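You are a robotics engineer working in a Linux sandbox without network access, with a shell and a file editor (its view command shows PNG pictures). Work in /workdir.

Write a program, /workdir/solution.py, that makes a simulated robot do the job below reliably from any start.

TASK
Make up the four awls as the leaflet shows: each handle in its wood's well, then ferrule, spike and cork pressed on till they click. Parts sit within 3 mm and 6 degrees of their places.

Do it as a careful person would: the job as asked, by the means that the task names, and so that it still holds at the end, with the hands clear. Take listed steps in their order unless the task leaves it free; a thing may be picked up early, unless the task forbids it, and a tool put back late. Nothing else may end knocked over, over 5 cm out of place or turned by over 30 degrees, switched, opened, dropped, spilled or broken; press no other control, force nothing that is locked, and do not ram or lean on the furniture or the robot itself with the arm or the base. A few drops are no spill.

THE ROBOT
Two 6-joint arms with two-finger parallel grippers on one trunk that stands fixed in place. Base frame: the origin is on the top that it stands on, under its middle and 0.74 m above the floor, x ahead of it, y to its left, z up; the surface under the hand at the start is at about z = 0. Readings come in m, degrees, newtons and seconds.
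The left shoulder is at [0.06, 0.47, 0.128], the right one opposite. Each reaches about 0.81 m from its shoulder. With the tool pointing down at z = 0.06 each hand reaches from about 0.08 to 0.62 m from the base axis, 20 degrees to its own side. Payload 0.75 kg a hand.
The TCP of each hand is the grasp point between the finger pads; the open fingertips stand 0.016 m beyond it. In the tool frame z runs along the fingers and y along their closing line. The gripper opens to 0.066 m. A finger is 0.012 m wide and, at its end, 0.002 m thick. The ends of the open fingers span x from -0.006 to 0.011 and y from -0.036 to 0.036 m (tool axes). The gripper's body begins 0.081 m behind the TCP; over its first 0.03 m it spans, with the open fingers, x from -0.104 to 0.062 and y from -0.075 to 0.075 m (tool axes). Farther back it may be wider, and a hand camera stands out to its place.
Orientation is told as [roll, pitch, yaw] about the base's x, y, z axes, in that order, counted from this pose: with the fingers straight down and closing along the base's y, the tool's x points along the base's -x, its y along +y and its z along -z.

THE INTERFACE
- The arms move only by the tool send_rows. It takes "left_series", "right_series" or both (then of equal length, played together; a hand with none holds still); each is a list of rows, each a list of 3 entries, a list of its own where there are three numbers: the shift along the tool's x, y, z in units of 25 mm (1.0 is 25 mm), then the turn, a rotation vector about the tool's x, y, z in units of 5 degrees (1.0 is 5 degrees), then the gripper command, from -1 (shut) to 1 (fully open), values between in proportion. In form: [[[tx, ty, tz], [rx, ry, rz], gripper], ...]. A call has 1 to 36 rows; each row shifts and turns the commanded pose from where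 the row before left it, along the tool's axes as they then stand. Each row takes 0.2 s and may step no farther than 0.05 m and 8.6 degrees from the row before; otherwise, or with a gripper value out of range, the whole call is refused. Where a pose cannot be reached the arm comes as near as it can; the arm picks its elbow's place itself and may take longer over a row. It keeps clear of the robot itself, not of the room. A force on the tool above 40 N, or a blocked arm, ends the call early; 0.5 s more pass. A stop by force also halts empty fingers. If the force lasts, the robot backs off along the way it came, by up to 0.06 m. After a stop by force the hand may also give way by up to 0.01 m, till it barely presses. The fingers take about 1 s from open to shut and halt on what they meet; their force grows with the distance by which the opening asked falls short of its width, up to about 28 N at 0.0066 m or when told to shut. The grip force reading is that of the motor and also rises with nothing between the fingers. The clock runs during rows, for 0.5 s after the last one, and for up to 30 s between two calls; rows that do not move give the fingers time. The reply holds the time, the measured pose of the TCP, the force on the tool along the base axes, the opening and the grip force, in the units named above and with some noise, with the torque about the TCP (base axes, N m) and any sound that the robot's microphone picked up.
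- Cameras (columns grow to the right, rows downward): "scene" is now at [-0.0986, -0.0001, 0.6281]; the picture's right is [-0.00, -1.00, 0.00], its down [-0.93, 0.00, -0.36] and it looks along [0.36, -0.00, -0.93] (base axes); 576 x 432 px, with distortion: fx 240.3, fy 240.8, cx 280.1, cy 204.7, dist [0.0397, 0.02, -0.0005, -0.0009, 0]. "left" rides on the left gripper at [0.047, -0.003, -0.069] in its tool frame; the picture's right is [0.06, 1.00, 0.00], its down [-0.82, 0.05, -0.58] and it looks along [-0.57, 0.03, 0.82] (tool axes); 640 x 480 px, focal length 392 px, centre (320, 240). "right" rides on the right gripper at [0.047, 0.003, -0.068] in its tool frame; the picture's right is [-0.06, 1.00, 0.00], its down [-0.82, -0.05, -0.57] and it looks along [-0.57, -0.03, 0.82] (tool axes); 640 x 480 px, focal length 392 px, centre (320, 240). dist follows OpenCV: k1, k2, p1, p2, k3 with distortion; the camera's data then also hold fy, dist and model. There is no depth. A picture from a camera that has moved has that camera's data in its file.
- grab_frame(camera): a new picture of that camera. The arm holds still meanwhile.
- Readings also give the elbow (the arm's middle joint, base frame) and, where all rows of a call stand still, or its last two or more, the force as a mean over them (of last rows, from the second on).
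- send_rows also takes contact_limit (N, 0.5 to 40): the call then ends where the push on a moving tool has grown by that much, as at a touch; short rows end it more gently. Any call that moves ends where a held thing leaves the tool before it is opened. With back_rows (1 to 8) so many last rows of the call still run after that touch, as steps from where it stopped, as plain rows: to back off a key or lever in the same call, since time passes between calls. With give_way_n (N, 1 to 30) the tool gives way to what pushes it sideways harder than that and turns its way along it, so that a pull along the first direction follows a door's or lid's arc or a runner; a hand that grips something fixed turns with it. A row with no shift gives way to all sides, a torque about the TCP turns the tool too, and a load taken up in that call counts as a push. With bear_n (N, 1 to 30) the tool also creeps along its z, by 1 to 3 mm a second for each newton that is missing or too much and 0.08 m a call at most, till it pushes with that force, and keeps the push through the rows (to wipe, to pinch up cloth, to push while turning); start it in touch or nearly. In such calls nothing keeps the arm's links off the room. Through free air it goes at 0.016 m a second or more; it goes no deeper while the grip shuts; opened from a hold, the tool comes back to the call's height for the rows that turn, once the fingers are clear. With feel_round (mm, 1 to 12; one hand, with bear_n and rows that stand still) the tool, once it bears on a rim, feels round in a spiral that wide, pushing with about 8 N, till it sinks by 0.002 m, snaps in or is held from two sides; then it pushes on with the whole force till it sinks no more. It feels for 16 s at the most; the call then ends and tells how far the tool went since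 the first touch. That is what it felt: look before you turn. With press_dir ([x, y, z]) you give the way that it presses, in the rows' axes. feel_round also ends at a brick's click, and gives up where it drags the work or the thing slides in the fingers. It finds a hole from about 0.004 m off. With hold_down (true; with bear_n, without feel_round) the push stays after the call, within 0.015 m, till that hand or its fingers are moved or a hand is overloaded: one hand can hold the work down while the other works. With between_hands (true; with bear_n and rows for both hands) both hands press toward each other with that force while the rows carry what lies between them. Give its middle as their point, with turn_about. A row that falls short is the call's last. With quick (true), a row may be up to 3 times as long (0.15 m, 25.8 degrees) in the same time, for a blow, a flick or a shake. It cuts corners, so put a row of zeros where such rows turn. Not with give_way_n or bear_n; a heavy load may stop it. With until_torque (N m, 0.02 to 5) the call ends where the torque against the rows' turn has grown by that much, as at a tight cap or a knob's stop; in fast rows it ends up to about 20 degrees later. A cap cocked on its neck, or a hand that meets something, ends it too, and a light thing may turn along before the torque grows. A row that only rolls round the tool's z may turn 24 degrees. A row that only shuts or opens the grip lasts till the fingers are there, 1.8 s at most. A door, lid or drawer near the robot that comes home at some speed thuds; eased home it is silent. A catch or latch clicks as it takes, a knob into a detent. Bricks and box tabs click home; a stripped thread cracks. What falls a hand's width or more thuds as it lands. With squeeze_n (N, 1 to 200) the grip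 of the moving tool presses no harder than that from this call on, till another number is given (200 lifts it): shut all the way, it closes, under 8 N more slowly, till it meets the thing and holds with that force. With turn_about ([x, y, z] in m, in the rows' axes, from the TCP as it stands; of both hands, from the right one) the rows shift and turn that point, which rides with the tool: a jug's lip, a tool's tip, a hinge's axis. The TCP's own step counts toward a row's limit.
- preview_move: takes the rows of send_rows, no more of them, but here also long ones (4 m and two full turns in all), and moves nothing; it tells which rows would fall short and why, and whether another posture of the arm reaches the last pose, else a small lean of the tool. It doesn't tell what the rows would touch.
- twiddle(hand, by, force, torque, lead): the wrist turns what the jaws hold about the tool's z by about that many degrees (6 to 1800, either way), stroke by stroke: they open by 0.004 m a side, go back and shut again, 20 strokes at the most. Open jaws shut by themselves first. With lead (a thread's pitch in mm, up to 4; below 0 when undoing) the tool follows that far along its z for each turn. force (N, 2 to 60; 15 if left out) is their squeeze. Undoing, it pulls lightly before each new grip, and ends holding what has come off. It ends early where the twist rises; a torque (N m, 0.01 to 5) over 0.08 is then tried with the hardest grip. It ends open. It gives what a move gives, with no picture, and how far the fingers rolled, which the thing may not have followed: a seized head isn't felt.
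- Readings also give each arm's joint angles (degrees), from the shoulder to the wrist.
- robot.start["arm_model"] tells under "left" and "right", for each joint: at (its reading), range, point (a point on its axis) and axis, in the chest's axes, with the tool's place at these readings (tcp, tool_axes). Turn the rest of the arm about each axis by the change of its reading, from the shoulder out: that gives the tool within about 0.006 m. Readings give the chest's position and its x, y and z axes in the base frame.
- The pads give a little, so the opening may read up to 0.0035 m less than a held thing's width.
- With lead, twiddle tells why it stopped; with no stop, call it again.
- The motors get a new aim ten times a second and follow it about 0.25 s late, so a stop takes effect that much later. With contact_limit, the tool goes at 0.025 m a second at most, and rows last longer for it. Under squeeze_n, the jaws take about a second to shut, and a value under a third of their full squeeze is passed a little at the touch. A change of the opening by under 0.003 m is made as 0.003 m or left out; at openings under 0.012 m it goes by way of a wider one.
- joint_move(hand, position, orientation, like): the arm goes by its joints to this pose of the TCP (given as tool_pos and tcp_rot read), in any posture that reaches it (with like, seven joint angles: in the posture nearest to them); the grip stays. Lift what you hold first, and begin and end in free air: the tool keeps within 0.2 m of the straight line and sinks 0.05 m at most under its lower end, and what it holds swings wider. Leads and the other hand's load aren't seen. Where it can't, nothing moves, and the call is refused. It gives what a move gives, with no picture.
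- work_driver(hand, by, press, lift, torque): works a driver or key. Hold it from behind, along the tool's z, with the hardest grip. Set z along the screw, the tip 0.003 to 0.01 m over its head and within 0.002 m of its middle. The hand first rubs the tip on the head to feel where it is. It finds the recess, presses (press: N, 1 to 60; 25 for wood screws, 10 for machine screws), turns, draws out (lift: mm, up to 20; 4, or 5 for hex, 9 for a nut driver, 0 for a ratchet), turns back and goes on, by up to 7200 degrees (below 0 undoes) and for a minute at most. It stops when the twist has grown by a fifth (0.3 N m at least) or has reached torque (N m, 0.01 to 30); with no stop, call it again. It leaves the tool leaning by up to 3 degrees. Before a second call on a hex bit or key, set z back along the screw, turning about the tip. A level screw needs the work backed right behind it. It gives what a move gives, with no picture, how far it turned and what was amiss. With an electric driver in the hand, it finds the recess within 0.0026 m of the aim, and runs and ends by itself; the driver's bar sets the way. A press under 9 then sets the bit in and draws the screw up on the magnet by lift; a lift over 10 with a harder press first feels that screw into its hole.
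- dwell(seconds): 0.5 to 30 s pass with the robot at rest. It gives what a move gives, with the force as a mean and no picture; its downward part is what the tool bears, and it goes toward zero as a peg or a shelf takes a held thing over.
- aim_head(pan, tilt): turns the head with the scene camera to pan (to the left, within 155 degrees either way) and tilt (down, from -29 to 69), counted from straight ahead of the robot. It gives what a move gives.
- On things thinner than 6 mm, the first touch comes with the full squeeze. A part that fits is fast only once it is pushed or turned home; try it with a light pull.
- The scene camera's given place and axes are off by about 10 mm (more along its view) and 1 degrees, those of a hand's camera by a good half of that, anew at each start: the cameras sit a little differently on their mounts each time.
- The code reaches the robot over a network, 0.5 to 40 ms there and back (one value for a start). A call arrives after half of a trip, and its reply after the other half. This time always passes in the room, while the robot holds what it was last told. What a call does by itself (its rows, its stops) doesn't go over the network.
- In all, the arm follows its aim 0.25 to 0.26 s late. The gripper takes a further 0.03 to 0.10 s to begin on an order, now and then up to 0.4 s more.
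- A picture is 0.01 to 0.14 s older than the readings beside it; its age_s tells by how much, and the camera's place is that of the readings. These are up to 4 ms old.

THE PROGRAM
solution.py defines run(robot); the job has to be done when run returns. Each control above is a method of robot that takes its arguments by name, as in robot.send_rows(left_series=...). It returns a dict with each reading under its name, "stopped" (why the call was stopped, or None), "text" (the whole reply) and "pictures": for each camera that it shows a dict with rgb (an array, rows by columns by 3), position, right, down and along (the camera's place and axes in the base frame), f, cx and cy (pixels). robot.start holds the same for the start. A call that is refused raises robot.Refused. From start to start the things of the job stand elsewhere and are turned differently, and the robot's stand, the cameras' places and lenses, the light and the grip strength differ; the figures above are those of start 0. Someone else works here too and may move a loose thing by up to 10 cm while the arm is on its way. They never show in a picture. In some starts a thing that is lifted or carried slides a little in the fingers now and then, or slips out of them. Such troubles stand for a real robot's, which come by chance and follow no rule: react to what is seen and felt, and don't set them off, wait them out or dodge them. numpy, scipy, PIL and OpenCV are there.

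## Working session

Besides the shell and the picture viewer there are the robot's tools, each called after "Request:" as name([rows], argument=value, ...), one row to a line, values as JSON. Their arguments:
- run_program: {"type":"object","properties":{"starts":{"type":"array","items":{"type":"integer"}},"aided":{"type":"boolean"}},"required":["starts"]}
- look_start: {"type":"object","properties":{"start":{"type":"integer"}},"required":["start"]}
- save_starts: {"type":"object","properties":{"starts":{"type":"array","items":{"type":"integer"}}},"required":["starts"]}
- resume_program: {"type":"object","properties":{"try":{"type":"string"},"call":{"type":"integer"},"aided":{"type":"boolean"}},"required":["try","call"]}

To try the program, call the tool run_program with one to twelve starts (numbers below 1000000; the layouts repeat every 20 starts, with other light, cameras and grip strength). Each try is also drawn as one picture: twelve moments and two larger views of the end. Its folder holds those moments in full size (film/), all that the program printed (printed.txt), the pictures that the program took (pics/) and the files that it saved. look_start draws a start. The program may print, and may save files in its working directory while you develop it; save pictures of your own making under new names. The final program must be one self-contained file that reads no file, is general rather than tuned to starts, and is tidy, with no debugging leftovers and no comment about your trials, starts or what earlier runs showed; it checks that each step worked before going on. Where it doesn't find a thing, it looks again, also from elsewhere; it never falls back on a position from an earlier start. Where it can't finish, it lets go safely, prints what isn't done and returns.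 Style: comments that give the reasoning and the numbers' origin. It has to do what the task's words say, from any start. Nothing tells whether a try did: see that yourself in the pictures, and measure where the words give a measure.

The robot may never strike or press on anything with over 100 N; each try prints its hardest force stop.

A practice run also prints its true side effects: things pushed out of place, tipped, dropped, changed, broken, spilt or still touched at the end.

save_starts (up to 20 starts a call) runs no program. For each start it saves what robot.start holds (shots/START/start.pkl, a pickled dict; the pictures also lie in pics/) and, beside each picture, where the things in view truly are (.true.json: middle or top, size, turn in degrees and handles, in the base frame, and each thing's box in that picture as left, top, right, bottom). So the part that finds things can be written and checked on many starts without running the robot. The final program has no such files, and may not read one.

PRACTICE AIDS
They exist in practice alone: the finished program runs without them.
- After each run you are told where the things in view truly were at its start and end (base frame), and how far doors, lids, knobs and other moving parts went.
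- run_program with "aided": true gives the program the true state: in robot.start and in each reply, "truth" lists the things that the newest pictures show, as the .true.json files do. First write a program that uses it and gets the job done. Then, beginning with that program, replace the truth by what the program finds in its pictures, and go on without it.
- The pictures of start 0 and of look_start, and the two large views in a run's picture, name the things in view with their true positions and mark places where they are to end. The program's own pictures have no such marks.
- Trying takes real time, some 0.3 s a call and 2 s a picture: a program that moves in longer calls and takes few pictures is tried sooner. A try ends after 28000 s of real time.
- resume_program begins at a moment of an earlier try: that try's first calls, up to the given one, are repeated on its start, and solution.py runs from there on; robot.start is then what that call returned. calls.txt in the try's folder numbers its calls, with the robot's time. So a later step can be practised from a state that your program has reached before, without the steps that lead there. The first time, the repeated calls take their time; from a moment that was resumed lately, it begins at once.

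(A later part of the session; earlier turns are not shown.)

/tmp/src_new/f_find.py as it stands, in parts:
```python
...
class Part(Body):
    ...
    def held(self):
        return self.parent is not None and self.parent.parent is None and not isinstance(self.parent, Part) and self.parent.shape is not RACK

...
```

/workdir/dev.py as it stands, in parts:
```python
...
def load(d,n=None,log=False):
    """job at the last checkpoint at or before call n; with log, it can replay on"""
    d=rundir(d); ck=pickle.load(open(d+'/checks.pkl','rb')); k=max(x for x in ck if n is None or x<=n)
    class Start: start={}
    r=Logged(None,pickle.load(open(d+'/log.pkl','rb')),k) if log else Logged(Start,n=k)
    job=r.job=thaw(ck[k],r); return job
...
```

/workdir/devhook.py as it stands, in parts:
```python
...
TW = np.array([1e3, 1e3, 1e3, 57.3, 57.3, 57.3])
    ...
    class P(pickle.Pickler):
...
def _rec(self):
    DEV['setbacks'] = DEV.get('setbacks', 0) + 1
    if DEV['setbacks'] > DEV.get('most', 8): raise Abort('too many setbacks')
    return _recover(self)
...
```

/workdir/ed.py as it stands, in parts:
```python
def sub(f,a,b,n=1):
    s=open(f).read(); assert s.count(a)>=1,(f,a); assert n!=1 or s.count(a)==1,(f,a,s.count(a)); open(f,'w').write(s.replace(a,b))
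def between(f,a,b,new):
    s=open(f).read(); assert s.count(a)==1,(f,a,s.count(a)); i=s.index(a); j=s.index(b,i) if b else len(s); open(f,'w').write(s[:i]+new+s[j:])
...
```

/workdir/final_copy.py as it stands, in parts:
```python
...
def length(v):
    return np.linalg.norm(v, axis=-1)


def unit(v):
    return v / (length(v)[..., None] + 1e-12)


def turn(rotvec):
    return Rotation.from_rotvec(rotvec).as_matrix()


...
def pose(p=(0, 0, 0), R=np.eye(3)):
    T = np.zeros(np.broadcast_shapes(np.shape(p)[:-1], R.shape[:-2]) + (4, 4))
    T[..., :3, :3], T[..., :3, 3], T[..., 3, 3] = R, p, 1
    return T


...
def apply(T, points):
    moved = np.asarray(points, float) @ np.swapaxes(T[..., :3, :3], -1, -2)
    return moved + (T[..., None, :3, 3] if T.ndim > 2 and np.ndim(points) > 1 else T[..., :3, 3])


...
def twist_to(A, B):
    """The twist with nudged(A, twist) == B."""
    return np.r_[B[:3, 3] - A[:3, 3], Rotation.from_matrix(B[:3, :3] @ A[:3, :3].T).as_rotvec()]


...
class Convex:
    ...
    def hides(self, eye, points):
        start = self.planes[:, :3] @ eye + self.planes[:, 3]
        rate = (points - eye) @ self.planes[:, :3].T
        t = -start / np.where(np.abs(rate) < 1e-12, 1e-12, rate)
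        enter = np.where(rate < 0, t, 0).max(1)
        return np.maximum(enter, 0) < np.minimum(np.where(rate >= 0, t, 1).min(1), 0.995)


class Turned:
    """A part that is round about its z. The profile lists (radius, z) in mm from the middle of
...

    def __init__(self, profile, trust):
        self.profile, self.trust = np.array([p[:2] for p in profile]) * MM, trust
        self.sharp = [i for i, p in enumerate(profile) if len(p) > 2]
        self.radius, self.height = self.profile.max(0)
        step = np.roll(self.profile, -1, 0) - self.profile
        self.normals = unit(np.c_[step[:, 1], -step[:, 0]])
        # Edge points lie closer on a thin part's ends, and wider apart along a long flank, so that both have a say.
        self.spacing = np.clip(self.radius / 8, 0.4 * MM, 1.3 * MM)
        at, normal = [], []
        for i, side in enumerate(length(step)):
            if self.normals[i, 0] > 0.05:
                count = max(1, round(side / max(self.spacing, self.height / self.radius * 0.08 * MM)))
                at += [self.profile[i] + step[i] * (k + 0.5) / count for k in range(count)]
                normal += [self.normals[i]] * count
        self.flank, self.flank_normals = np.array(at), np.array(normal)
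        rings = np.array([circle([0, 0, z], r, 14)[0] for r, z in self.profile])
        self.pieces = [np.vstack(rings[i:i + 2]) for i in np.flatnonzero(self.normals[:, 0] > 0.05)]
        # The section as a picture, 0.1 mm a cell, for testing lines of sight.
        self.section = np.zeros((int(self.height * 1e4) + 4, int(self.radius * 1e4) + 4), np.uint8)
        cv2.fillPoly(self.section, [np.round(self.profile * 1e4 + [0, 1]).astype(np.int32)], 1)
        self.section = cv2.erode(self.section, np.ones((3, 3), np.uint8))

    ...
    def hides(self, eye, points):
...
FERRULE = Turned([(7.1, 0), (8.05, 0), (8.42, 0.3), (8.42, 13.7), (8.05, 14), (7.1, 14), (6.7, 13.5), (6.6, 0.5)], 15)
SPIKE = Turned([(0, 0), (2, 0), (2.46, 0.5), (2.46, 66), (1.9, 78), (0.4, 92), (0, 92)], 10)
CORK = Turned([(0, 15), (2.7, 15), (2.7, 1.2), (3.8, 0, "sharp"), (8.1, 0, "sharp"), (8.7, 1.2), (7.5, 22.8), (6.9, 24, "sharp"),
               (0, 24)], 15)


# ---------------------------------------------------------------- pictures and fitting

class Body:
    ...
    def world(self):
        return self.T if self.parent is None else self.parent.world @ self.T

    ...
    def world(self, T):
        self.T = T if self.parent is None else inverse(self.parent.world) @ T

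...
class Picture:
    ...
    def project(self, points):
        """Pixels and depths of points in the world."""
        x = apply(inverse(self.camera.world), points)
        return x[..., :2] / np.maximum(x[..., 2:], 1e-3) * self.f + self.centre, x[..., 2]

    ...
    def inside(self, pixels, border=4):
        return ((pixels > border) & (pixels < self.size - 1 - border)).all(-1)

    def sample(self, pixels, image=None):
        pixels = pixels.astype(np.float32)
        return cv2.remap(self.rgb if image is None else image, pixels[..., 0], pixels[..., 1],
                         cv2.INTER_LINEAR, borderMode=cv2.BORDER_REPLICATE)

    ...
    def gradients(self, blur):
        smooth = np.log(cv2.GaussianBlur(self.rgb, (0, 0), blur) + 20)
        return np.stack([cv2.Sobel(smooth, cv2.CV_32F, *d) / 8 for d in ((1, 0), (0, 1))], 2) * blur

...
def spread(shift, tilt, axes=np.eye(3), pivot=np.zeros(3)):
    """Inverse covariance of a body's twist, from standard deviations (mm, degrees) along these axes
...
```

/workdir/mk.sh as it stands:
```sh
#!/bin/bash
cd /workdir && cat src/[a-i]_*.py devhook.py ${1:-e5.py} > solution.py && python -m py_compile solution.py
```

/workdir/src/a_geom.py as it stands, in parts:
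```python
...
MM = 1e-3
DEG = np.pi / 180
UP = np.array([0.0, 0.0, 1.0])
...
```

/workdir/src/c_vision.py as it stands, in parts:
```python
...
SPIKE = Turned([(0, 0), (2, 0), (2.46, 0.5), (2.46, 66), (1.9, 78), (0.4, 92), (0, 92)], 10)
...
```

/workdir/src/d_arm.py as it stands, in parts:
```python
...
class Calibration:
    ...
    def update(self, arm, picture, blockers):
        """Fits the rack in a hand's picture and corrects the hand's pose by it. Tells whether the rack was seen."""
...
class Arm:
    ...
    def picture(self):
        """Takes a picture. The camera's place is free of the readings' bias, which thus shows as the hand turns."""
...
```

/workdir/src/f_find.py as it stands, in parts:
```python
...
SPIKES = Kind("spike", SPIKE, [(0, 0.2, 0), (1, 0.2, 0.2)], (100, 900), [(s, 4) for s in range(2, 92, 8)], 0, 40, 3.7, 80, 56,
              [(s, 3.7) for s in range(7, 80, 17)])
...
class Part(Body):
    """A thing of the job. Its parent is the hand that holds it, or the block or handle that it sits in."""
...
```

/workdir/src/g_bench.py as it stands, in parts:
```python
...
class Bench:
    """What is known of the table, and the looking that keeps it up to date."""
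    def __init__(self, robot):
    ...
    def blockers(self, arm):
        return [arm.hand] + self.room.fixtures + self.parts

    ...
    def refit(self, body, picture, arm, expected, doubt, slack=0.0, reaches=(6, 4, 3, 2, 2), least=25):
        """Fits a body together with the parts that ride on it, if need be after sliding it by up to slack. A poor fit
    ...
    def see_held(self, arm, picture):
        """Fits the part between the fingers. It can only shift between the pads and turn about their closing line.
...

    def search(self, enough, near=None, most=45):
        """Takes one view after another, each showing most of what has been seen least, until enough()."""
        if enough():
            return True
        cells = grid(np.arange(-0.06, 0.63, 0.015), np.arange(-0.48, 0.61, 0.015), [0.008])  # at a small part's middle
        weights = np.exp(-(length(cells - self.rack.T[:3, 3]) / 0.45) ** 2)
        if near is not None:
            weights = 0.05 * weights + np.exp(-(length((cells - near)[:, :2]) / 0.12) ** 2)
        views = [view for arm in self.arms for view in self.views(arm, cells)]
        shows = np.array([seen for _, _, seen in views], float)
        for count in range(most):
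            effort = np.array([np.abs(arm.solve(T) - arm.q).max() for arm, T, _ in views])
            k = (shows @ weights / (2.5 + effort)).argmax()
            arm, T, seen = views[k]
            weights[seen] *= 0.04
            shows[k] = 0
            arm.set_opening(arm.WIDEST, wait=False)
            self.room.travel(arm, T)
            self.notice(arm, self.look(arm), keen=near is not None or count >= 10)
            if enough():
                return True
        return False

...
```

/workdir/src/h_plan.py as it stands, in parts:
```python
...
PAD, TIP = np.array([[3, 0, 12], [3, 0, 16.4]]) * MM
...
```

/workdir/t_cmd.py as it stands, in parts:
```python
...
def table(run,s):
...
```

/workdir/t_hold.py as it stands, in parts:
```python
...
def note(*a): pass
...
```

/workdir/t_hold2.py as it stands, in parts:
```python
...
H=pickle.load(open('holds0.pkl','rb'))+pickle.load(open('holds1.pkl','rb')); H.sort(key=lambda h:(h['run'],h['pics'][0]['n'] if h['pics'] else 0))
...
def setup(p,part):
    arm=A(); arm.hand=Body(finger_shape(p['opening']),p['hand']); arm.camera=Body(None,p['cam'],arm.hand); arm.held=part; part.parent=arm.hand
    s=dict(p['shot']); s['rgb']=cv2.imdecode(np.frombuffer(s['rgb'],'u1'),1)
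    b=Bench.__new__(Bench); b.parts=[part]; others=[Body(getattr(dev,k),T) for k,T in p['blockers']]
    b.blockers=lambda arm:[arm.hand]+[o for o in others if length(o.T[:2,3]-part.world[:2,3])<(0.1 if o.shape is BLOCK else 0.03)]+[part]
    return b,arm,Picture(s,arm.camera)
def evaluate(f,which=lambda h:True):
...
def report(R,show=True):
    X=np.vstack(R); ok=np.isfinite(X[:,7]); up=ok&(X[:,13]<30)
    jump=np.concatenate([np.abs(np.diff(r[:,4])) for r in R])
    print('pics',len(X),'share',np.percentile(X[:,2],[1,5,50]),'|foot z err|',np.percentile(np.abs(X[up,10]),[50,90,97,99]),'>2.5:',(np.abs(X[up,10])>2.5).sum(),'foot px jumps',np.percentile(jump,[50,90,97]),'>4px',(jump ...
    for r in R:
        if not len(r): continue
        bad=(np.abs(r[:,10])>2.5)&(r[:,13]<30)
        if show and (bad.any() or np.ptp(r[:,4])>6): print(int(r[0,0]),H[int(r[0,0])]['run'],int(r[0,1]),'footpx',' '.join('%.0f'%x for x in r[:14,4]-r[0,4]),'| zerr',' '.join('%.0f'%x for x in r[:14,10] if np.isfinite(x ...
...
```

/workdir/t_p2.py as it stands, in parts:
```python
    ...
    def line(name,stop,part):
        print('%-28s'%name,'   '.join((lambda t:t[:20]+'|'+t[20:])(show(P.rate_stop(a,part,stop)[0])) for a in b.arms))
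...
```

View /workdir/v/m.png

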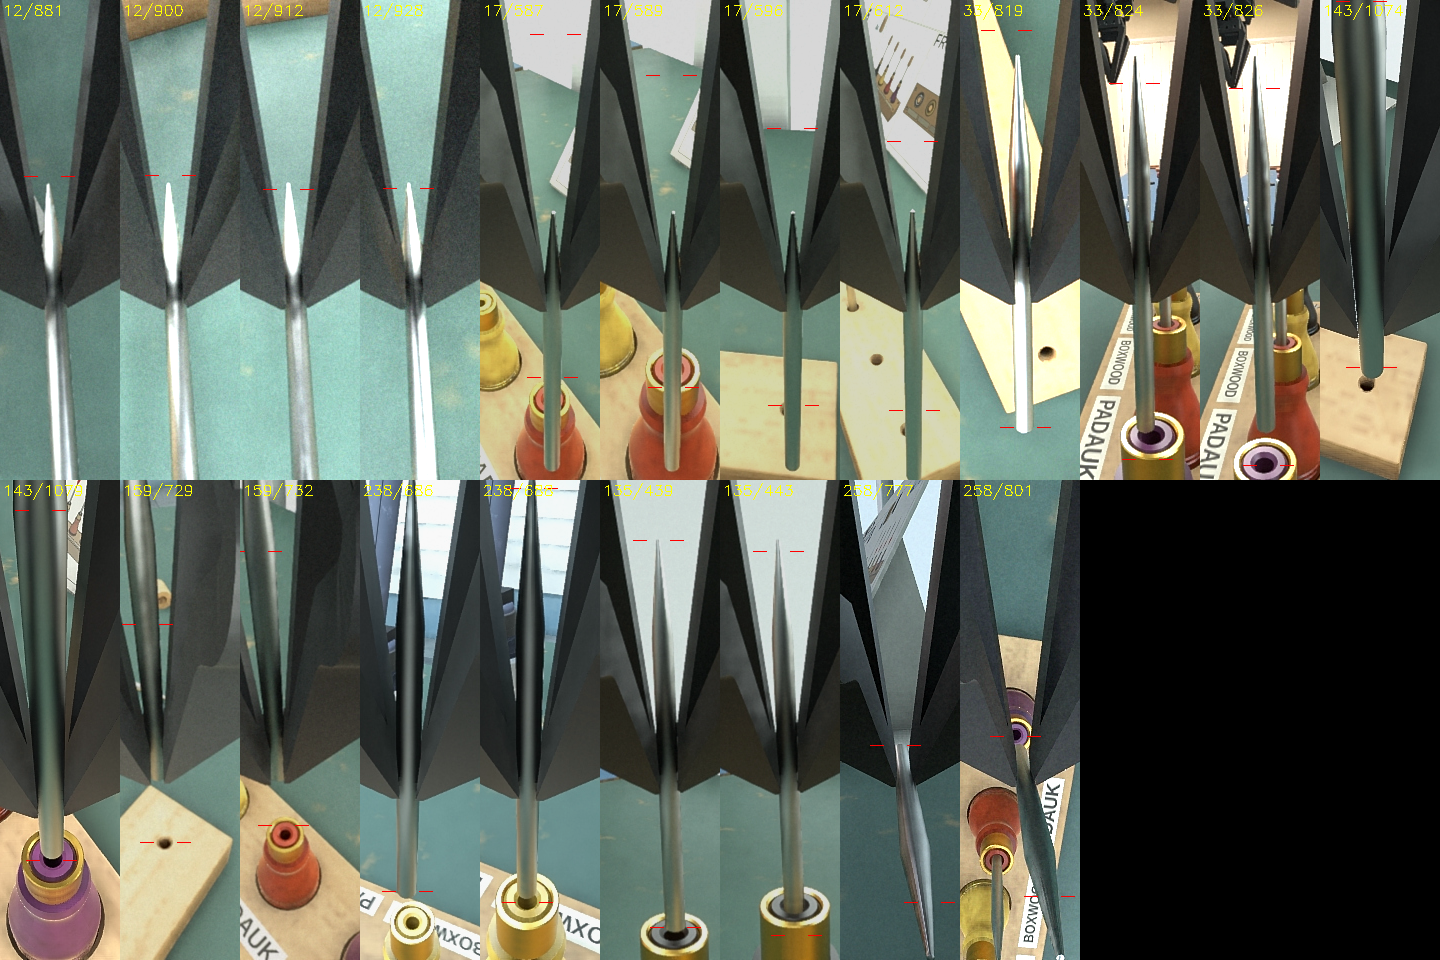

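```bash
cd /workdir && cat > /tmp/x.py <<'EOF'
from t_hold2 import *
CLOSE=Turned([(0,0),(2,0),(2.46,0.5),*np.linspace((2.46,66),(1.9,78),9)[:-1],*np.linspace((1.9,78),(0.5,91),20),(0.5,92),(0,92)],10)
def f(b,arm,pic):
    arm.held.shape=CLOSE
    return b.see_held(arm,pic)
R=evaluate(f); pickle.dump(R,open('/tmp/R1.pkl','wb')); report(R)
EOF
time ./py /tmp/x.py
```

```text
pics 1365 share [0.29 0.41 0.87] |foot z err| [ 0.56  1.68 21.33 25.49] >2.5: 55 foot px jumps [ 0.50  2.90 14.67] >4px 71
7 040_start19 652 footpx 0 0 -29 -34 -25 -2 0 -0 0 -0 0 0 0 0 | zerr 25 25 25
12 040_start21 881 footpx 0 -2 0 1 0 1 1 1 1 0 0 2 1 0 | zerr -2 -3 -3 -3 -3 -4 -3 -4 -3 -4 -3 -4 -3 -3
17 040_start25 578 footpx 0 0 0 -0 0 -17 0 0 0 0 0 0 0 0 | zerr 22
33 040_start34 819 footpx 0 -34 -37 0 -15 -18 -15 -16 -16 -53 -14 -50 -18 -20 | zerr 8 -7 -7 5 -1 -1 -2 -2 -1 -16 -3 -14 -4 -5
80 041_start51 503 footpx 0 -1 -1 6 | zerr -0 -2 -1 -0
84 042_start52 487 footpx 0 0 -1 -6 | zerr 1 -0 -0 -3
143 045_start68 1074 footpx 0 0 -0 6 -3 0 | zerr -22 -24 -23 -22 -23 -23
147 045_start69 883 footpx 0 0 0 2 | zerr 3 -3 -3 -2
154 045_start73 793 footpx 0 3 3 2 | zerr 3 -4 -4 -4
155 045_start73 924 footpx 0 -3 -1 -1 | zerr 4 -3 -3 -3
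159 045_start77 729 footpx 0 17 12 17 16 17 17 | zerr -30 -21 -22 -21 -20 -21 -21
192 046_start96 510 footpx 0 -5 2 -5 -5 -2 | zerr -1 -1 -0 -0 -0 0
204 046_start99 424 footpx 0 -1 -1 1 | zerr -1 -3 -2 -1
256 048_start123 539 footpx 0 1 -4 -2 -1 -5 2 1 -0 -1 -3 2 -1 0 | zerr 
258 048_start123 777 footpx 0 2 3 -2 -4 -4 -6 | zerr 
275 048_start128 450 footpx 0 -1 -0 -14 | zerr 
279 048_start129 432 footpx 0 14 9 9 9 9 | zerr 
real	2m12.699s
user	2m8.164s
sys	0m3.856s
```

```bash
cd /workdir && cat > t_hold3.py <<'EOF'
from t_hold2 import *
SL=np.arange(-25,25.1,0.5)*MM
def profile(picture,T,blockers,c0=0.3,power=1.0,blur=1.0,k=0.05):
    stations,aside=np.arange(-25,117,0.5)*MM,np.arange(-35,36)*0.1*MM
    axis=apply(T,np.outer(stations,UP))
    pixels=picture.project(axis[:,None]+aside[:,None]*unit(np.cross(T[:3,2],T[:3,3]-picture.eye)))[0]
    middle,depth=picture.project(axis)
    shown=picture.inside(middle)&(depth>0.02)
    for body in blockers: shown&=~body.hides(picture.eye,axis)
    field=picture.sample(pixels,picture.gradients(blur).reshape(*picture.rgb.shape[:2],6)).reshape(*pixels.shape[:2],2,3)
    n=unit(pixels[130,-1]-pixels[130,0])
    edge=np.tanh((length(field[...,0,:]*n[0]+field[...,1,:]*n[1])-length(field[...,0,:]*n[1]-field[...,1,:]*n[0]))/k)
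    off=35+np.arange(-9,10); half=np.arange(26)[:,None]
    both=np.minimum(edge[:,off-half],edge[:,off+half]).max(2)
    radius=np.round(np.interp(stations-SL[:,None],SPIKE.profile[1:-1,1],SPIKE.profile[1:-1,0],0,0)/(0.1*MM)).astype(int)
    w=shown*length(np.gradient(middle,axis=0))**power
    return ((both[np.arange(len(stations)),radius]-c0)*(radius>0))@w
if __name__=='__main__':
    out=[]
    for i,h in enumerate(H):
        rows=[]
        for p in h['pics']:
            part=Part(SPIKES,h['hold']); b,arm,pic=setup(p,part); bl=[o for o in b.blockers(arm) if o is not part]
            s=profile(pic,part.world,bl); k=s.argmax(); t=p['truth']
            rows.append([p['n'],SL[k]/MM,s[k]-s[np.abs(SL)<1.6*MM].max(),s[k]-s[np.abs(SL-SL[k])>2.4*MM].max(),(t['foot_top_z'][0]-part.world[2,3])/MM if t and length(part.middle-t['centre'])<0.04 and t['tilt']<30 else np.nan])
        out.append(np.array(rows).reshape(-1,5))
    pickle.dump(out,open('/tmp/P.pkl','wb'))
    X=np.vstack(out); print(np.percentile(X[:,1],[1,5,25,50,75,95,99]), 'range in hold',np.percentile([np.ptp(r[:,1]) for r in out if len(r)],[50,75,90,95]))
    for i,r in enumerate(out):
        if len(r) and (np.abs(r[:,1]).max()>2.6): print(i,H[i]['run'],int(r[0,0]),'slide',' '.join('%.0f'%x for x in r[:12,1]),'| gain',' '.join('%.0f'%x for x in r[:12,2]),'| true',' '.join('%.0f'%x for x in r[:5,4] if np.isfinite(x)))
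EOF
time ./py t_hold3.py
```

```text
[-25.00 -24.50  -2.00  -1.00   0.00   4.50  14.00] range in hold [ 1.00  2.38  9.05 12.28]
3 040_start18 614 slide 1 2 1 9 | gain 0 0 0 0 | true 1 1 2 1
4 040_start18 673 slide 4 0 0 | gain 2 0 0 | true 
7 040_start19 652 slide -18 -12 -14 -15 -20 -20 -25 -25 -25 -25 -25 -24 | gain 17 51 37 24 28 11 13 12 46 41 57 37 | true -37 -37 -38 -37
12 040_start21 881 slide -12 -12 -12 -12 -12 -12 -12 -13 -12 -12 -13 -12 | gain 25 31 32 32 32 32 33 29 30 31 30 30 | true 
14 040_start23 798 slide -2 -1 -3 -1 | gain 0 0 2 0 | true -0 0 -0 -1
15 040_start23 840 slide 4 -0 -1 -2 -1 -1 | gain 9 0 0 0 0 0 | true -1 -1 -1 -1 -1
17 040_start25 578 slide -25 -25 -24 -25 -25 -25 -25 -25 -25 -25 -25 -25 | gain 49 45 58 33 56 41 34 40 67 76 79 43 | true -35 -35 -35 -34 -34
22 040_start27 573 slide -1 -6 -4 -6 | gain 0 3 0 3 | true -1 -0 0 -0
23 040_start27 614 slide -1 -2 -5 -6 | gain 0 0 8 0 | true -1 0 0 -0
27 040_start33 926 slide 25 | gain 19 | true -0
33 040_start34 819 slide -10 -0 1 0 0 -7 -6 -6 -9 -10 -10 -10 | gain 27 0 0 0 0 12 60 41 65 105 84 46 | true -4 -4 -4 -3
34 040_start34 1134 slide -4 -2 -4 -4 | gain 3 2 2 1 | true -2 -1 -1
37 041_start40 542 slide 0 15 0 0 0 | gain 0 4 0 0 0 | true 1 1 1 1 1
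44 041_start41 647 slide -3 -2 -2 -2 | gain 7 0 0 0 | true 1 0 1
45 041_start42 519 slide -3 -2 -3 -2 | gain 6 0 3 4 | true 0 -1 -1 -1
48 041_start42 726 slide -2 -18 -18 | gain 0 16 11 | true 
49 041_start42 748 slide -3 -2 -4 -3 | gain 7 3 6 5 | true -1 -1 -0
53 041_start43 673 slide -1 10 -2 -1 | gain 0 9 0 0 | true -1 -1 -1 -1
54 041_start44 515 slide -4 -2 -6 -6 | gain 2 1 3 1 | true -1 -0 -0 0
55 041_start44 561 slide -3 -3 -2 -3 -2 | gain 6 1 1 1 0 | true 0 -0 -0 -0 -0
60 041_start45 579 slide 0 1 4 2 | gain 0 0 3 0 | true 1 1 1 1
61 041_start45 620 slide 0 0 0 8 | gain 0 0 0 12 | true 1 1 1
65 041_start46 797 slide -9 -9 -8 -8 | gain 5 6 9 3 | true 1 1 2
70 041_start48 476 slide -1 -1 -4 -4 | gain 0 0 1 1 | true -1 -1 -1 -1
74 041_start50 492 slide -8 -3 -2 -2 -3 | gain 14 3 1 2 2 | true -1 -0 1 0 0
82 041_start51 595 slide -0 -2 -1 -4 | gain 0 0 0 3 | true 0 1 0 -0
87 042_start53 469 slide -0 -1 -3 -2 | gain 0 0 1 0 | true -0 0 -1 -0
88 042_start53 515 slide 6 -3 -3 -2 | gain 12 3 3 2 | true -0 1 0 0
89 042_start53 560 slide 8 -0 -2 -1 | gain 10 0 0 0 | true -0 -1 -0 -0
96 042_start55 465 slide -2 -2 -1 -4 | gain 0 1 0 5 | true -2 -1 -0 -0
102 042_start56 601 slide -1 -3 -3 -2 | gain 0 6 2 0 | true 0 1 1 0
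106 042_start57 533 slide 0 10 0 0 | gain 0 11 0 0 | true 0 1 1 0
109 042_start58 497 slide -1 12 0 0 | gain 0 7 0 0 | true 1 1 0 0
110 042_start58 543 slide 2 4 2 24 | gain 0 2 0 3 | true 0 -0 -0 0
113 042_start59 561 slide -4 -4 -5 -4 | gain 2 4 2 2 | true 1 1 1 1
114 042_start59 606 slide -4 -4 -4 6 -4 | gain 2 1 1 1 1 | true 1 2 1 2 1
117 042_start60 500 slide 2 4 11 7 | gain 0 6 14 12 | true 0 1 1 1
118 042_start60 544 slide 1 12 -0 -1 | gain 0 16 0 0 | true 1 0 1 1
120 042_start62 454 slide -2 -4 -2 -1 | gain 0 7 0 0 | true 1 0 1 -0
130 042_start66 676 slide 0 11 1 2 | gain 0 10 0 0 | true 1 1 1 1
134 044_start108 579 slide -0 10 -4 -1 | gain 0 0 0 0 | true -2 -0 -0 0
135 044_start109 430 slide -1 -2 -2 -2 -3 -2 | gain 0 1 4 6 1 1 | true -1 -1 -2 -2 -2
141 045_start68 896 slide -2 -12 -12 | gain 0 16 10 | true 
142 045_start68 920 slide -13 -13 -8 -8 -1 | gain 14 11 0 2 0 | true -0 -0 -0 0
143 045_start68 1074 slide 2 4 4 3 4 3 | gain 4 5 5 4 5 4 | true 22 24 23 23 23
146 045_start69 858 slide -15 -15 -4 | gain 13 23 1 | true 
149 045_start72 674 slide 17 14 13 13 | gain 12 11 10 11 | true 2 2 2 1
154 045_start73 793 slide 2 3 3 3 | gain 1 7 7 6 | true 4 5 4
159 045_start77 729 slide 16 18 12 18 16 14 18 | gain 44 60 70 57 66 67 54 | true 21 21 21 21 21
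162 046_start88 549 slide -1 -2 -1 -3 | gain 0 1 0 1 | true -2 -1 -0 -0
163 046_start88 593 slide 0 5 11 8 | gain 0 13 11 2 | true -1 0 0 -0
164 046_start89 433 slide -2 -8 -6 -4 -2 0 -6 | gain 2 18 9 2 0 0 3 | true -1 -1 -1 -2 -1
165 046_start89 487 slide -4 -2 -1 -0 | gain 23 2 0 0 | true -0 0 0 -0
172 046_start91 390 slide -1 -5 -4 -4 -4 -4 | gain 0 18 18 5 19 6 | true -1 -0 -1 -1 -1
181 046_start93 526 slide 16 -1 0 0 | gain 7 0 0 0 | true 0 1 1 1
182 046_start93 572 slide 14 -0 -1 -1 | gain 3 0 0 0 | true 0 1 -0 -0
192 046_start96 510 slide -10 -10 -10 -10 -10 -10 | gain 50 15 19 18 19 18 | true 1 -1 -0 -1 -1
193 046_start96 556 slide -3 -4 -5 -4 -10 -2 | gain 3 4 3 3 10 0 | true -0 -0 -0 0 -0
194 046_start96 605 slide -11 -12 -12 -4 | gain 13 12 5 3 | true 0 1 0 0
195 046_start96 649 slide -6 -6 -4 -4 | gain 5 7 7 5 | true 0 1 1 0
199 046_start97 546 slide 0 4 1 1 | gain 0 3 0 0 | true 1 0 1 1
202 046_start98 493 slide -1 1 12 14 | gain 0 0 2 3 | true 1 0 0 -0
203 046_start98 534 slide 0 3 4 0 | gain 0 0 10 0 | true 0 1 1 1
204 046_start99 424 slide -4 -0 -0 -0 | gain 3 0 0 0 | true 1 1 1 0
205 046_start99 466 slide -4 0 -1 -1 | gain 3 0 0 0 | true -1 0 0 -0
211 047_start80 677 slide 0 6 10 9 0 | gain 0 10 11 11 0 | true 0 1 0 1 -1
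212 047_start80 723 slide -2 -18 -2 | gain 0 13 0 | true 
213 047_start80 747 slide -3 -3 -3 -3 | gain 3 6 7 8 | true -1 -0 -0
216 047_start81 565 slide -4 -3 -2 -2 -2 | gain 19 9 1 0 3 | true -2 -1 -1 -1 -1
219 047_start82 530 slide 4 1 2 1 2 1 | gain 1 0 0 0 0 0 | true 1 0 0 0 1
221 047_start82 621 slide 4 2 1 1 | gain 5 0 0 0 | true 2 1 -0 1
222 047_start82 665 slide -14 1 -14 | gain 12 0 5 | true 
230 047_start85 735 slide 0 -4 -5 -5 | gain 0 5 3 2 | true 2 2 2
235 047_start86 911 slide -4 -14 -14 | gain 2 5 10 | true 
244 048_start120 533 slide 1 12 0 0 | gain 0 5 0 0 | true 
245 048_start121 404 slide -0 -3 -3 -2 -2 | gain 0 4 2 1 4 | true 
246 048_start121 452 slide -4 -2 -2 -2 -2 | gain 11 3 0 0 0 | true 
256 048_start123 539 slide 8 -0 -0 -0 0 -0 -0 -0 0 -0 -0 -0 | gain 12 0 0 0 0 0 0 0 0 0 0 0 | true 
257 048_start123 751 slide -3 -1 -1 | gain 0 0 0 | true 
258 048_start123 777 slide 8 8 8 8 9 9 9 | gain 23 20 32 32 32 33 34 | true 
261 048_start124 540 slide -4 -1 -0 -1 | gain 4 0 0 0 | true 
269 048_start126 595 slide 4 -0 -1 -1 | gain 4 0 0 0 | true 
278 048_start128 585 slide 0 5 12 0 | gain 0 15 3 0 | true 
284 048_start130 496 slide -1 -3 -5 7 | gain 0 0 4 1 | true 
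285 048_start130 538 slide -2 -2 -5 -5 | gain 0 0 5 5 | true 
286 048_start130 583 slide -3 -3 -3 -3 | gain 2 3 1 1 | true 
real	0m21.356s
user	0m16.909s
sys	0m4.627s
```

```bash
cd /workdir && cat > t_hold4.py <<'EOF'
from t_hold2 import *
CLOSE=Turned([(0,0),(2,0),(2.46,0.5),*np.linspace((2.46,66),(1.9,78),5)[:-1],*np.linspace((1.9,78),(0.5,91),12),(0.5,92),(0,92)],10)
def make(shape=SPIKE,reaches=(7,4,3,2,2),lenient=-0.05,margin=0.1,trigger=0.7,later=None,adopt=0,moved=2.5):
    def see_held(self, arm, picture):
        part, axes = arm.held, arm.hand.T[:3, :3]; part.shape=shape; part.k=getattr(part,'k',0)+1
        pad, part.T = apply(arm.hand.T, PAD), part.hold
        held = part.world
        doubt = spread([0.7, 0.4, 0.9], [0.6, 0.7, 0.6], axes, pad - held[:3, 3])
        share = self.refit(part, picture, arm, held, doubt, 2.5 * MM if not later or part.k<=2 else 0, later if later and part.k>2 else reaches)
        if share is not None and (share < trigger or length(part.world[:3, 3] - held[:3, 3]) > moved * MM):
            first, part.T = part.T, part.hold
            swing, down = (0.8 * DEG, -held[:3, 2])
            guesses = [pose(pad + down * sunk * MM, turn(axes[:, 1] * swing * k)) @ pose(-pad) @ held
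                       for sunk in range(-3, 13, 3) for k in range(-4, 5)]
            part.world = picture.search(part, self.blockers(arm), 12, guesses, blur=2)[1]
            slides = np.array([np.r_[5 * MM * down, 0, 0, 0], swing * np.r_[np.cross(axes[:, 1], held[:3, 3] - pad), axes[:, 1]]])
            again = self.refit(part, picture, arm, held, np.linalg.inv(np.linalg.inv(doubt) + slides.T @ slides)) or 0
            took = again > (share + lenient if share >= trigger else share + margin)
            share, part.T = (again, part.T) if took else (share, first)
            if share > 0.8 and (took or lenient<0):
                part.hold = part.T
        if part.k<=adopt and (share or 0)>0.8: part.hold=part.T
        return share
    return see_held
ODD={7,12,17,33,143,159,258,34}
def test(name,f):
    sel=[i for i,h in enumerate(H) if i not in ODD and len(h['pics'])>=4]
    R=evaluate(f,lambda h:any(h is H[i] for i in sel))
    dev_=[np.abs(r[2:,4]-np.median(r[:,4])) for r in R]; D=np.concatenate(dev_); X=np.vstack([r[2:] for r in R]); z=np.abs(X[:,10][np.isfinite(X[:,10])])
    print(name,'holds',len(R),'foot px dev 50/90/97/99',np.percentile(D,[50,90,97,99]),'>3:',(D>3).sum(),'>6:',(D>6).sum(),'zerr>2.5',(z>2.5).sum(),'| bad',[int(r[0,0]) for r,d in zip(R,dev_) if d.max()>5],flush=True)
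    ref={int(r[0,0]):np.median(r[:,4]) for r in R}; res=[]
    for s,at in ((3,1),(6,1),(10,1),(6,2)):
        E=[]
        for i in sel[::5]:
            part=Part(SPIKES,H[i]['hold']); part.hold=part.T
            for k,p in enumerate(H[i]['pics'][:3]):
                if k==at: part.hold=part.hold@pose(s*MM*UP)
                b,arm,pic=setup(p,part); f(b,arm,pic)
            E.append(abs(pic.project(part.world[:3,3])[0][1]-ref[i]))
        res.append('%d@%d: %d/%d'%(s,at,(np.array(E)>3).sum(),len(E)))
    print('   missed slides',res,flush=True)
V=dict(V0=make(),V1=make(reaches=(4,3,2,2),lenient=0.1),V2=make(CLOSE,(4,3,2,2),0.1),V3=make(CLOSE,lenient=0.05,later=(3,2,2),adopt=2),V4=make(lenient=0.05,later=(3,2,2),adopt=2),V5=make(CLOSE))
if __name__=='__main__':
    for k in sys.argv[1:]: test(k,V[k])
EOF
time (./py t_hold4.py V0 V1 V4 > /tmp/a.txt & ./py t_hold4.py V2 V3 V5 > /tmp/b.txt; wait); cat /tmp/a.txt /tmp/b.txt
```

```text
V0 holds 264 foot px dev 50/90/97/99 [ 0.43  1.95  6.68 12.09] >3: 36 >6: 20 zerr>2.5 5 | bad [57, 135, 193, 256]
   missed slides ['3@1: 4/53', '6@1: 12/53', '10@1: 8/53', '6@2: 22/53']
V1 holds 264 foot px dev 50/90/97/99 [0.44 2.07 4.11 7.38] >3: 34 >6: 9 zerr>2.5 7 | bad [57, 139, 144, 193, 256]
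   missed slides ['3@1: 5/53', '6@1: 11/53', '10@1: 9/53', '6@2: 22/53']
V4 holds 264 foot px dev 50/90/97/99 [0.25 1.06 1.76 3.43] >3: 7 >6: 3 zerr>2.5 6 | bad [256]
   missed slides ['3@1: 15/53', '6@1: 11/53', '10@1: 7/53', '6@2: 25/53']
V2 holds 264 foot px dev 50/90/97/99 [0.46 1.89 3.62 5.09] >3: 30 >6: 6 zerr>2.5 10 | bad [67, 172, 192, 256, 275]
   missed slides ['3@1: 7/53', '6@1: 12/53', '10@1: 5/53', '6@2: 23/53']
V3 holds 264 foot px dev 50/90/97/99 [0.19 0.90 1.82 4.81] >3: 10 >6: 6 zerr>2.5 9 | bad [144, 149, 172, 256, 275]
   missed slides ['3@1: 11/53', '6@1: 12/53', '10@1: 8/53', '6@2: 20/53']
V5 holds 264 foot px dev 50/90/97/99 [0.41 2.04 3.81 4.55] >3: 33 >6: 2 zerr>2.5 5 | bad [80, 256]
   missed slides ['3@1: 4/53', '6@1: 13/53', '10@1: 4/53', '6@2: 24/53']
real	6m26.311s
user	9m36.462s
sys	0m23.228s
```

```bash
cd /workdir && cat > t_hold5.py <<'EOF'
from t_hold4 import *
import copy
R0,R1=(pickle.load(open('/tmp/R%d.pkl'%k,'rb')) for k in (0,1))
REF={i:np.median(np.r_[R0[i][:4,4],R1[i][:4,4]]) for i in range(len(H)) if len(R0[i])}
LIGHT=copy.copy(CLOSE); LIGHT.spacing=0.9*MM
def test(name,f):
    sel=[i for i,h in enumerate(H) if i not in ODD and len(h['pics'])>=4]
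    R=evaluate(f,lambda h:any(h is H[i] for i in sel))
    dev_=[np.abs(r[2:,4]-REF[int(r[0,0])]) for r in R]; D=np.concatenate(dev_); X=np.vstack([r[2:] for r in R]); z=np.abs(X[:,10][np.isfinite(X[:,10])])
    print(name,'foot px dev 50/90/97/99',np.percentile(D,[50,90,97,99]),'>3:',(D>3).sum(),'>6:',(D>6).sum(),'zerr>2.5',(z>2.5).sum(),'| bad',[(int(r[0,0]),int(d.max())) for r,d in zip(R,dev_) if d.max()>5],flush=True)
    res=[]
    for s,at in ((3,1),(6,1),(10,1),(6,2)):
        E=[]
        for i in sel[::5]:
            part=Part(SPIKES,H[i]['hold']); part.hold=part.T
            for k,p in enumerate(H[i]['pics'][:3]):
                if k==at: part.hold=part.hold@pose(s*MM*UP)
                b,arm,pic=setup(p,part); f(b,arm,pic)
            E.append(abs(pic.project(part.world[:3,3])[0][1]-REF[i]))
        res.append('%d@%d: %d'%(s,at,(np.array(E)>3).sum()))
    print('   missed slides of 53',res,flush=True)
V.update(W1=make(LIGHT),W2=make(LIGHT,lenient=0.05,later=(3,2,2),adopt=2),W3=make(LIGHT,lenient=0.05,later=(3,2,2),adopt=2,trigger=0.8),
         W4=make(LIGHT,(4,3,2,2),lenient=0.1,trigger=0.8,adopt=1))
if __name__=='__main__':
    for k in sys.argv[1:]: test(k,V[k])
EOF
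time (./py t_hold5.py V0 W1 W2 > /tmp/a.txt & ./py t_hold5.py V4 W3 W4 > /tmp/b.txt; wait); cat /tmp/a.txt /tmp/b.txt
```

```text
V0 foot px dev 50/90/97/99 [ 0.46  2.91  6.29 10.79] >3: 63 >6: 22 zerr>2.5 5 | bad [(57, 8), (135, 8), (193, 5), (238, 10), (256, 16)]
   missed slides of 53 ['3@1: 4', '6@1: 12', '10@1: 9', '6@2: 22']
W1 foot px dev 50/90/97/99 [0.41 2.17 3.80 5.11] >3: 38 >6: 0 zerr>2.5 6 | bad [(80, 5), (256, 5)]
   missed slides of 53 ['3@1: 10', '6@1: 12', '10@1: 9', '6@2: 16']
W2 foot px dev 50/90/97/99 [0.37 1.29 2.80 3.45] >3: 13 >6: 2 zerr>2.5 8 | bad [(149, 6), (172, 17)]
   missed slides of 53 ['3@1: 11', '6@1: 11', '10@1: 10', '6@2: 16']
V4 foot px dev 50/90/97/99 [0.46 1.66 2.90 5.31] >3: 18 >6: 3 zerr>2.5 6 | bad [(256, 13)]
   missed slides of 53 ['3@1: 16', '6@1: 11', '10@1: 7', '6@2: 26']
W3 foot px dev 50/90/97/99 [0.37 1.28 2.74 3.48] >3: 14 >6: 2 zerr>2.5 4 | bad [(172, 17), (275, 9)]
   missed slides of 53 ['3@1: 10', '6@1: 9', '10@1: 8', '6@2: 14']
W4 foot px dev 50/90/97/99 [0.37 1.36 3.43 5.51] >3: 25 >6: 6 zerr>2.5 6 | bad [(95, 11), (172, 17), (256, 13), (275, 9)]
   missed slides of 53 ['3@1: 10', '6@1: 13', '10@1: 8', '6@2: 14']
real	5m37.382s
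user	10m2.143s
sys	0m22.138s
```

```bash
cd /workdir && sed -i 's/moved=2.5):/moved=2.5,sinks=range(-3,13,3),swings=range(-4,5),sd=5):/; s/for sunk in range(-3, 13, 3) for k in range(-4, 5)\]/for sunk in sinks for k in swings]/; s/np.r_\[5 \* MM \* down/np.r_[sd * MM * down/' t_hold4.py && cat > t_hold6.py <<'EOF'
from t_hold5 import *
V.update(X1=make(LIGHT,sinks=range(-12,13,3)),X2=make(LIGHT,(5,3,2,2),lenient=0.03,sinks=range(-24,25,2),swings=(-2,0,2),sd=8),X3=make(LIGHT,(5,3,2,2),lenient=0.03,sinks=range(-12,13,2),swings=(-2,0,2),trigger=0.75))
for k in sys.argv[1:]:
    if k!='W1': test(k,V[k])
    R=evaluate(V[k],lambda h:any(h is H[i] for i in ODD))
    for r in R: print('   ',int(r[0,0]),'px',' '.join('%.0f'%x for x in r[:10,4]),'| z',' '.join('%.0f'%x for x in r[:8,10]),'| sh',' '.join('%.0f'%(100*x) for x in r[:6,2]))
EOF
time (./py t_hold6.py W1 X2 > /tmp/a.txt & ./py t_hold6.py X1 X3 > /tmp/b.txt; wait); cat /tmp/a.txt /tmp/b.txt | sed 's/nan/-/g'
```

```text
    7 px 63 47 41 40 43 62 63 62 63 63 | z - - 26 25 28 - - - | sh 48 54 55 58 60 55
    12 px -101 -100 -99 -100 -101 -100 -100 -100 -100 -100 | z -2 -3 -3 -3 -3 -4 -4 -4 | sh 85 92 85 73 72 67
    17 px 102 102 91 102 102 102 102 102 81 102 | z - - - - - - - - | sh 32 34 45 40 38 41
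    33 px 52 52 36 37 36 34 38 35 36 35 | z 8 5 -1 -1 -1 -1 -2 -2 | sh 54 74 92 88 84 87
    34 px 270 270 269 272 | z 37 1 0 -0 | sh 78 83 89 96
    143 px 102 99 102 101 99 100 | z -22 -24 -23 -23 -23 -23 | sh 48 54 49 53 54 51
    159 px 134 134 134 135 134 134 134 | z -21 -21 -21 -21 -18 -21 -21 | sh 38 43 43 52 49 49
    258 px 215 216 217 215 218 216 216 | z - - - - - - - | sh 79 65 70 75 69 65
X2 foot px dev 50/90/97/99 [0.42 2.20 4.25 5.66] >3: 40 >6: 5 zerr>2.5 8 | bad [(15, 5), (57, 8), (80, 5), (144, 15), (256, 5)]
   missed slides of 53 ['3@1: 7', '6@1: 14', '10@1: 17', '6@2: 18']
    7 px 63 63 23 24 24 63 61 62 63 63 | z - - 14 16 15 - - - | sh 50 45 64 63 59 52
    12 px -105 -104 -104 -105 -105 -104 -104 -104 -104 -104 | z -2 -3 -3 -3 -3 -3 -3 -4 | sh 85 92 85 72 72 68
    17 px 52 52 48 52 50 52 52 49 48 52 | z 1 1 1 0 0 1 1 1 | sh 90 77 77 89 77 80
    33 px 52 52 37 37 36 34 38 35 36 39 | z 8 5 -1 -1 -1 -1 -2 -2 | sh 51 74 91 89 84 88
    34 px 270 270 269 272 | z 37 1 0 -0 | sh 78 83 93 96
    143 px 110 99 101 102 102 109 | z -16 -24 -23 -23 -23 -16 | sh 52 53 54 47 50 66
    159 px 176 171 177 175 179 179 177 | z 3 -1 2 2 3 3 3 | sh 84 76 77 79 78 82
    258 px 215 211 212 211 210 209 209 | z - - - - - - - | sh 79 86 92 93 82 91
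X1 foot px dev 50/90/97/99 [0.41 2.17 3.80 5.11] >3: 38 >6: 0 zerr>2.5 6 | bad [(80, 5), (256, 5)]
   missed slides of 53 ['3@1: 10', '6@1: 12', '10@1: 9', '6@2: 16']
    7 px 63 47 41 40 43 62 63 62 63 63 | z - - 26 25 28 - - - | sh 48 54 55 58 60 55
    12 px -101 -100 -99 -100 -101 -100 -100 -100 -100 -100 | z -2 -3 -3 -3 -3 -4 -4 -4 | sh 85 92 85 73 72 67
    17 px 102 102 91 102 102 102 102 102 81 102 | z - - - - - - - - | sh 32 34 45 40 38 41
    33 px 52 52 36 37 36 34 38 35 36 35 | z 8 5 -1 -1 -1 -1 -2 -2 | sh 54 74 92 88 84 87
    34 px 270 270 269 272 | z 37 1 0 -0 | sh 78 83 89 96
    143 px 102 99 109 101 99 109 | z -22 -24 -16 -23 -23 -17 | sh 48 54 60 53 54 63
    159 px 134 134 134 135 162 134 134 | z -21 -21 -21 -21 -8 -21 -21 | sh 38 43 43 52 50 49
    258 px 215 216 217 217 220 217 217 | z - - - - - - - | sh 79 65 86 92 64 85
X3 foot px dev 50/90/97/99 [0.42 2.22 4.43 5.85] >3: 41 >6: 6 zerr>2.5 8 | bad [(15, 5), (57, 10), (80, 5), (144, 15), (256, 5)]
   missed slides of 53 ['3@1: 7', '6@1: 10', '10@1: 6', '6@2: 17']
    7 px 63 63 41 46 40 63 61 62 63 63 | z - - 26 26 27 - - - | sh 50 45 54 50 57 52
    12 px -101 -100 -99 -100 -101 -100 -100 -100 -100 -100 | z -2 -3 -3 -3 -3 -4 -4 -4 | sh 85 92 87 70 72 78
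    17 px 102 102 91 81 102 102 102 102 82 102 | z - - - 21 - - - - | sh 32 34 45 51 38 41
    33 px 52 52 36 37 36 34 38 35 36 38 | z 8 5 -1 -1 -1 -1 -2 -2 | sh 51 74 92 88 84 87
    34 px 270 270 269 272 | z 37 1 0 -0 | sh 78 83 93 96
    143 px 102 99 109 102 102 109 | z -22 -24 -16 -23 -23 -16 | sh 39 53 69 47 50 66
    159 px 134 146 152 135 134 135 134 | z -21 -10 -8 -21 -21 -21 -21 | sh 39 52 52 52 42 51
    258 px 215 214 213 214 213 213 213 | z - - - - - - - | sh 79 85 94 87 86 91
real	5m25.512s
user	8m30.634s
sys	0m18.631s
```

```bash
cd /workdir && sed -i 's/^V.update(X1.*$/V.update(Y1=make(LIGHT,sinks=range(-24,37,3),sd=10),Y2=make(LIGHT,sinks=np.arange(-24,37,1.5),swings=(-3,0,3),sd=10))/' t_hold6.py && time (./py t_hold6.py Y1 > /tmp/a.txt & ./py t_hold6.py Y2 > /tmp/b.txt; wait); cat /tmp/a.txt /tmp/b.txt | sed 's/nan/-/g'
```

```text
Y1 foot px dev 50/90/97/99 [0.41 2.17 3.80 5.11] >3: 38 >6: 0 zerr>2.5 6 | bad [(80, 5), (256, 5)]
   missed slides of 53 ['3@1: 9', '6@1: 11', '10@1: 14', '6@2: 15']
    7 px 2 63 9 6 4 3 3 1 2 2 | z 1 - 5 3 1 1 0 0 | sh 72 43 65 70 80 83
    12 px -106 -105 -105 -105 -106 -105 -105 -105 -105 -105 | z -2 -3 -3 -3 -3 -3 -3 -4 | sh 85 92 83 72 70 70
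    17 px 52 52 50 52 50 52 51 51 49 53 | z 1 1 0 -0 -0 1 -0 1 | sh 91 78 75 86 76 77
    33 px 52 52 37 37 36 34 38 36 36 38 | z 8 5 -1 -1 -1 -1 -2 -2 | sh 54 74 89 89 84 87
    34 px 270 270 269 272 | z 37 1 0 -0 | sh 78 83 89 96
    143 px 110 99 110 101 110 109 | z -10 -24 -15 -23 -13 -16 | sh 75 54 62 53 64 66
    159 px 176 174 177 175 179 179 179 | z 4 2 3 2 4 3 4 | sh 88 70 81 80 78 82
    258 px 215 216 217 217 215 217 217 | z - - - - - - - | sh 79 65 88 90 68 86
Y2 foot px dev 50/90/97/99 [0.41 2.17 3.80 5.11] >3: 38 >6: 0 zerr>2.5 6 | bad [(80, 5), (256, 5)]
   missed slides of 53 ['3@1: 7', '6@1: 11', '10@1: 14', '6@2: 17']
    7 px 2 63 9 6 4 3 3 1 2 2 | z 1 - 5 3 1 1 0 0 | sh 74 43 63 70 80 83
    12 px -106 -105 -105 -105 -106 -105 -105 -105 -105 -105 | z -2 -3 -3 -3 -3 -3 -3 -4 | sh 85 92 83 72 70 70
    17 px 52 52 50 52 50 52 51 51 49 53 | z 1 1 0 -0 -0 1 -0 1 | sh 91 78 75 86 76 79
    33 px 52 52 8 52 52 10 53 40 39 16 | z 8 5 -10 5 4 -9 4 2 | sh 54 74 77 75 72 79
    34 px 270 270 269 272 | z 37 1 0 -0 | sh 78 83 89 96
    143 px 102 99 110 101 99 109 | z -22 -24 -14 -23 -23 -17 | sh 48 54 67 53 54 63
    159 px 176 174 177 175 179 179 179 | z 4 2 3 2 4 3 4 | sh 88 70 81 80 78 82
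    258 px 215 216 213 213 211 209 212 | z - - - - - - - | sh 79 65 92 88 89 94
real	4m30.974s
user	7m44.025s
sys	0m11.566s
```

```bash
cd /workdir && cp -r src old/src_1830 && cat > /tmp/e.py <<'EOF'
from ed import *
sub(C, '''    def __init__(self, profile, trust):
''', '''    def __init__(self, profile, trust, finest=0.4 * MM):
''')
sub(C, "np.clip(self.radius / 8, 0.4 * MM, 1.3 * MM)", "np.clip(self.radius / 8, finest, 1.3 * MM)")
sub(C, '''(1.9, 78), (0.4, 92), (0, 92)], 10)
''', '''(1.9, 78), (0.4, 92), (0, 92)], 10)
# Between the fingers, a spike's point is near the camera and tells most, while a hole's rim can pass for its foot.
# So for those views it has more edge points on its taper (one for each piece of the profile) and fewer round its foot.
HELD_SPIKE = Turned([(0, 0), (2, 0), (2.46, 0.5), *np.linspace((2.46, 66), (1.9, 78), 4, endpoint=False),
                     *np.linspace((1.9, 78), (0.5, 91), 12), (0.5, 92), (0, 92)], 10, finest=0.9 * MM)
''')
between(G, '''    def see_held(self, arm, picture):''', '''    def search(self, enough''', '''    def see_held(self, arm, picture):
        """Fits the part between the fingers. It can only shift between the pads and turn about their closing line.
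        Each fit starts from the hold, lest errors add up; a part that has left it is sought slid and turned."""
        part, axes, thin = arm.held, arm.hand.T[:3, :3], arm.held.kind is SPIKES
        pad, part.T, part.shape = apply(arm.hand.T, PAD), part.hold, HELD_SPIKE if thin else part.shape
        held = part.world
        doubt = spread([0.7, 0.4, 0.9], [0.6, 0.7, 0.6], axes, pad - held[:3, 3])
        share = self.refit(part, picture, arm, held, doubt, 2.5 * MM, (7 if thin else 4, 4, 3, 2, 2))
        if share is not None and (share < 0.7 or length(part.world[:3, 3] - held[:3, 3]) > 2.5 * MM):
            first, part.T = part.T, part.hold
            # A spike tilted toward the camera looks just like one that has slid along itself, so its tilt is taken
            # on trust. It may sit anywhere along its shank, above all if it was picked off the table.
            swing, down, sinks = (0.8 * DEG, -held[:3, 2], range(-24, 37, 3)) if thin else (4 * DEG, -UP, range(-3, 13, 3))
            guesses = [pose(pad + down * sunk * MM, turn(axes[:, 1] * swing * k)) @ pose(-pad) @ held
                       for sunk in sinks for k in range(-4, 5)]
            part.world = picture.search(part, self.blockers(arm), 12, guesses, blur=2)[1]
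            slides = np.array([np.r_[(10 if thin else 5) * MM * down, 0, 0, 0],
                               swing * np.r_[np.cross(axes[:, 1], held[:3, 3] - pad), axes[:, 1]]])
            again = self.refit(part, picture, arm, held, np.linalg.inv(np.linalg.inv(doubt) + slides.T @ slides)) or 0
            note('held searched', share, again)  #D
            share, part.T = (again, part.T) if again > (share - 0.05 if share >= 0.7 else share + 0.1) else (share, first)
            if share > 0.8:
                part.hold = part.T
        part.shape = part.kind.shape
        note('held', share, twist_to(held, part.world) * TW)  #D

''')
EOF
cat ed.py | head -20; ./py /tmp/e.py && grep -n "see_held" src/*.py && sed -n '/def see_held/,/def search/p' src/g_bench.py | tail -8
```

```text
def sub(f,a,b,n=1):
    s=open(f).read(); assert s.count(a)>=1,(f,a); assert n!=1 or s.count(a)==1,(f,a,s.count(a)); open(f,'w').write(s.replace(a,b))
def between(f,a,b,new):
    s=open(f).read(); assert s.count(a)==1,(f,a,s.count(a)); i=s.index(a); j=s.index(b,i) if b else len(s); open(f,'w').write(s[:i]+new+s[j:])
A,B,C,D,E,F,G,H,I=['src/'+n for n in 'a_geom.py b_chain.py c_vision.py d_arm.py e_room.py f_find.py g_bench.py h_plan.py i_job.py'.split()]
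src/g_bench.py:319:    def see_held(self, arm, picture):
src/i_job.py:146:            self.bench.see_held(arm, picture)
            note('held searched', share, again)  #D
            share, part.T = (again, part.T) if again > (share - 0.05 if share >= 0.7 else share + 0.1) else (share, first)
            if share > 0.8:
                part.hold = part.T
        part.shape = part.kind.shape
        note('held', share, twist_to(held, part.world) * TW)  #D

    def search(self, enough, near=None, most=45):
```

```bash
cd /workdir && sed -i "s/DEV.get('most', 8)/DEV.get('most', 20)/" devhook.py && cat > /tmp/x.py <<'EOF'
from t_hold2 import *
R=evaluate(Bench.see_held,lambda h:h['run']=='048_start123'); report(R)
EOF
./py /tmp/x.py && ./mk.sh
```

```text
Traceback (most recent call last):
  File "/tmp/x.py", line 2, in <module>
    R=evaluate(Bench.see_held,lambda h:h['run']=='048_start123'); report(R)
                                                                  ~~~~~~^^^
  File "/workdir/t_hold2.py", line 28, in report
    print('pics',len(X),'share',np.percentile(X[:,2],[1,5,50]),'|foot z err|',np.percentile(np.abs(X[up,10]),[50,90,97,99]),'>2.5:',(np.abs(X[up,10])>2.5).sum(),'foot px jumps',np.percentile(jump,[50,90,97]),'>4px',(jump>4).sum())
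                                                                              ~~~~~~~~~~~~~^^^^^^^^^^^^^^^^^^^^^^^^^^^^^^^^
IndexError: index -1 is out of bounds for axis 0 with size 0
```

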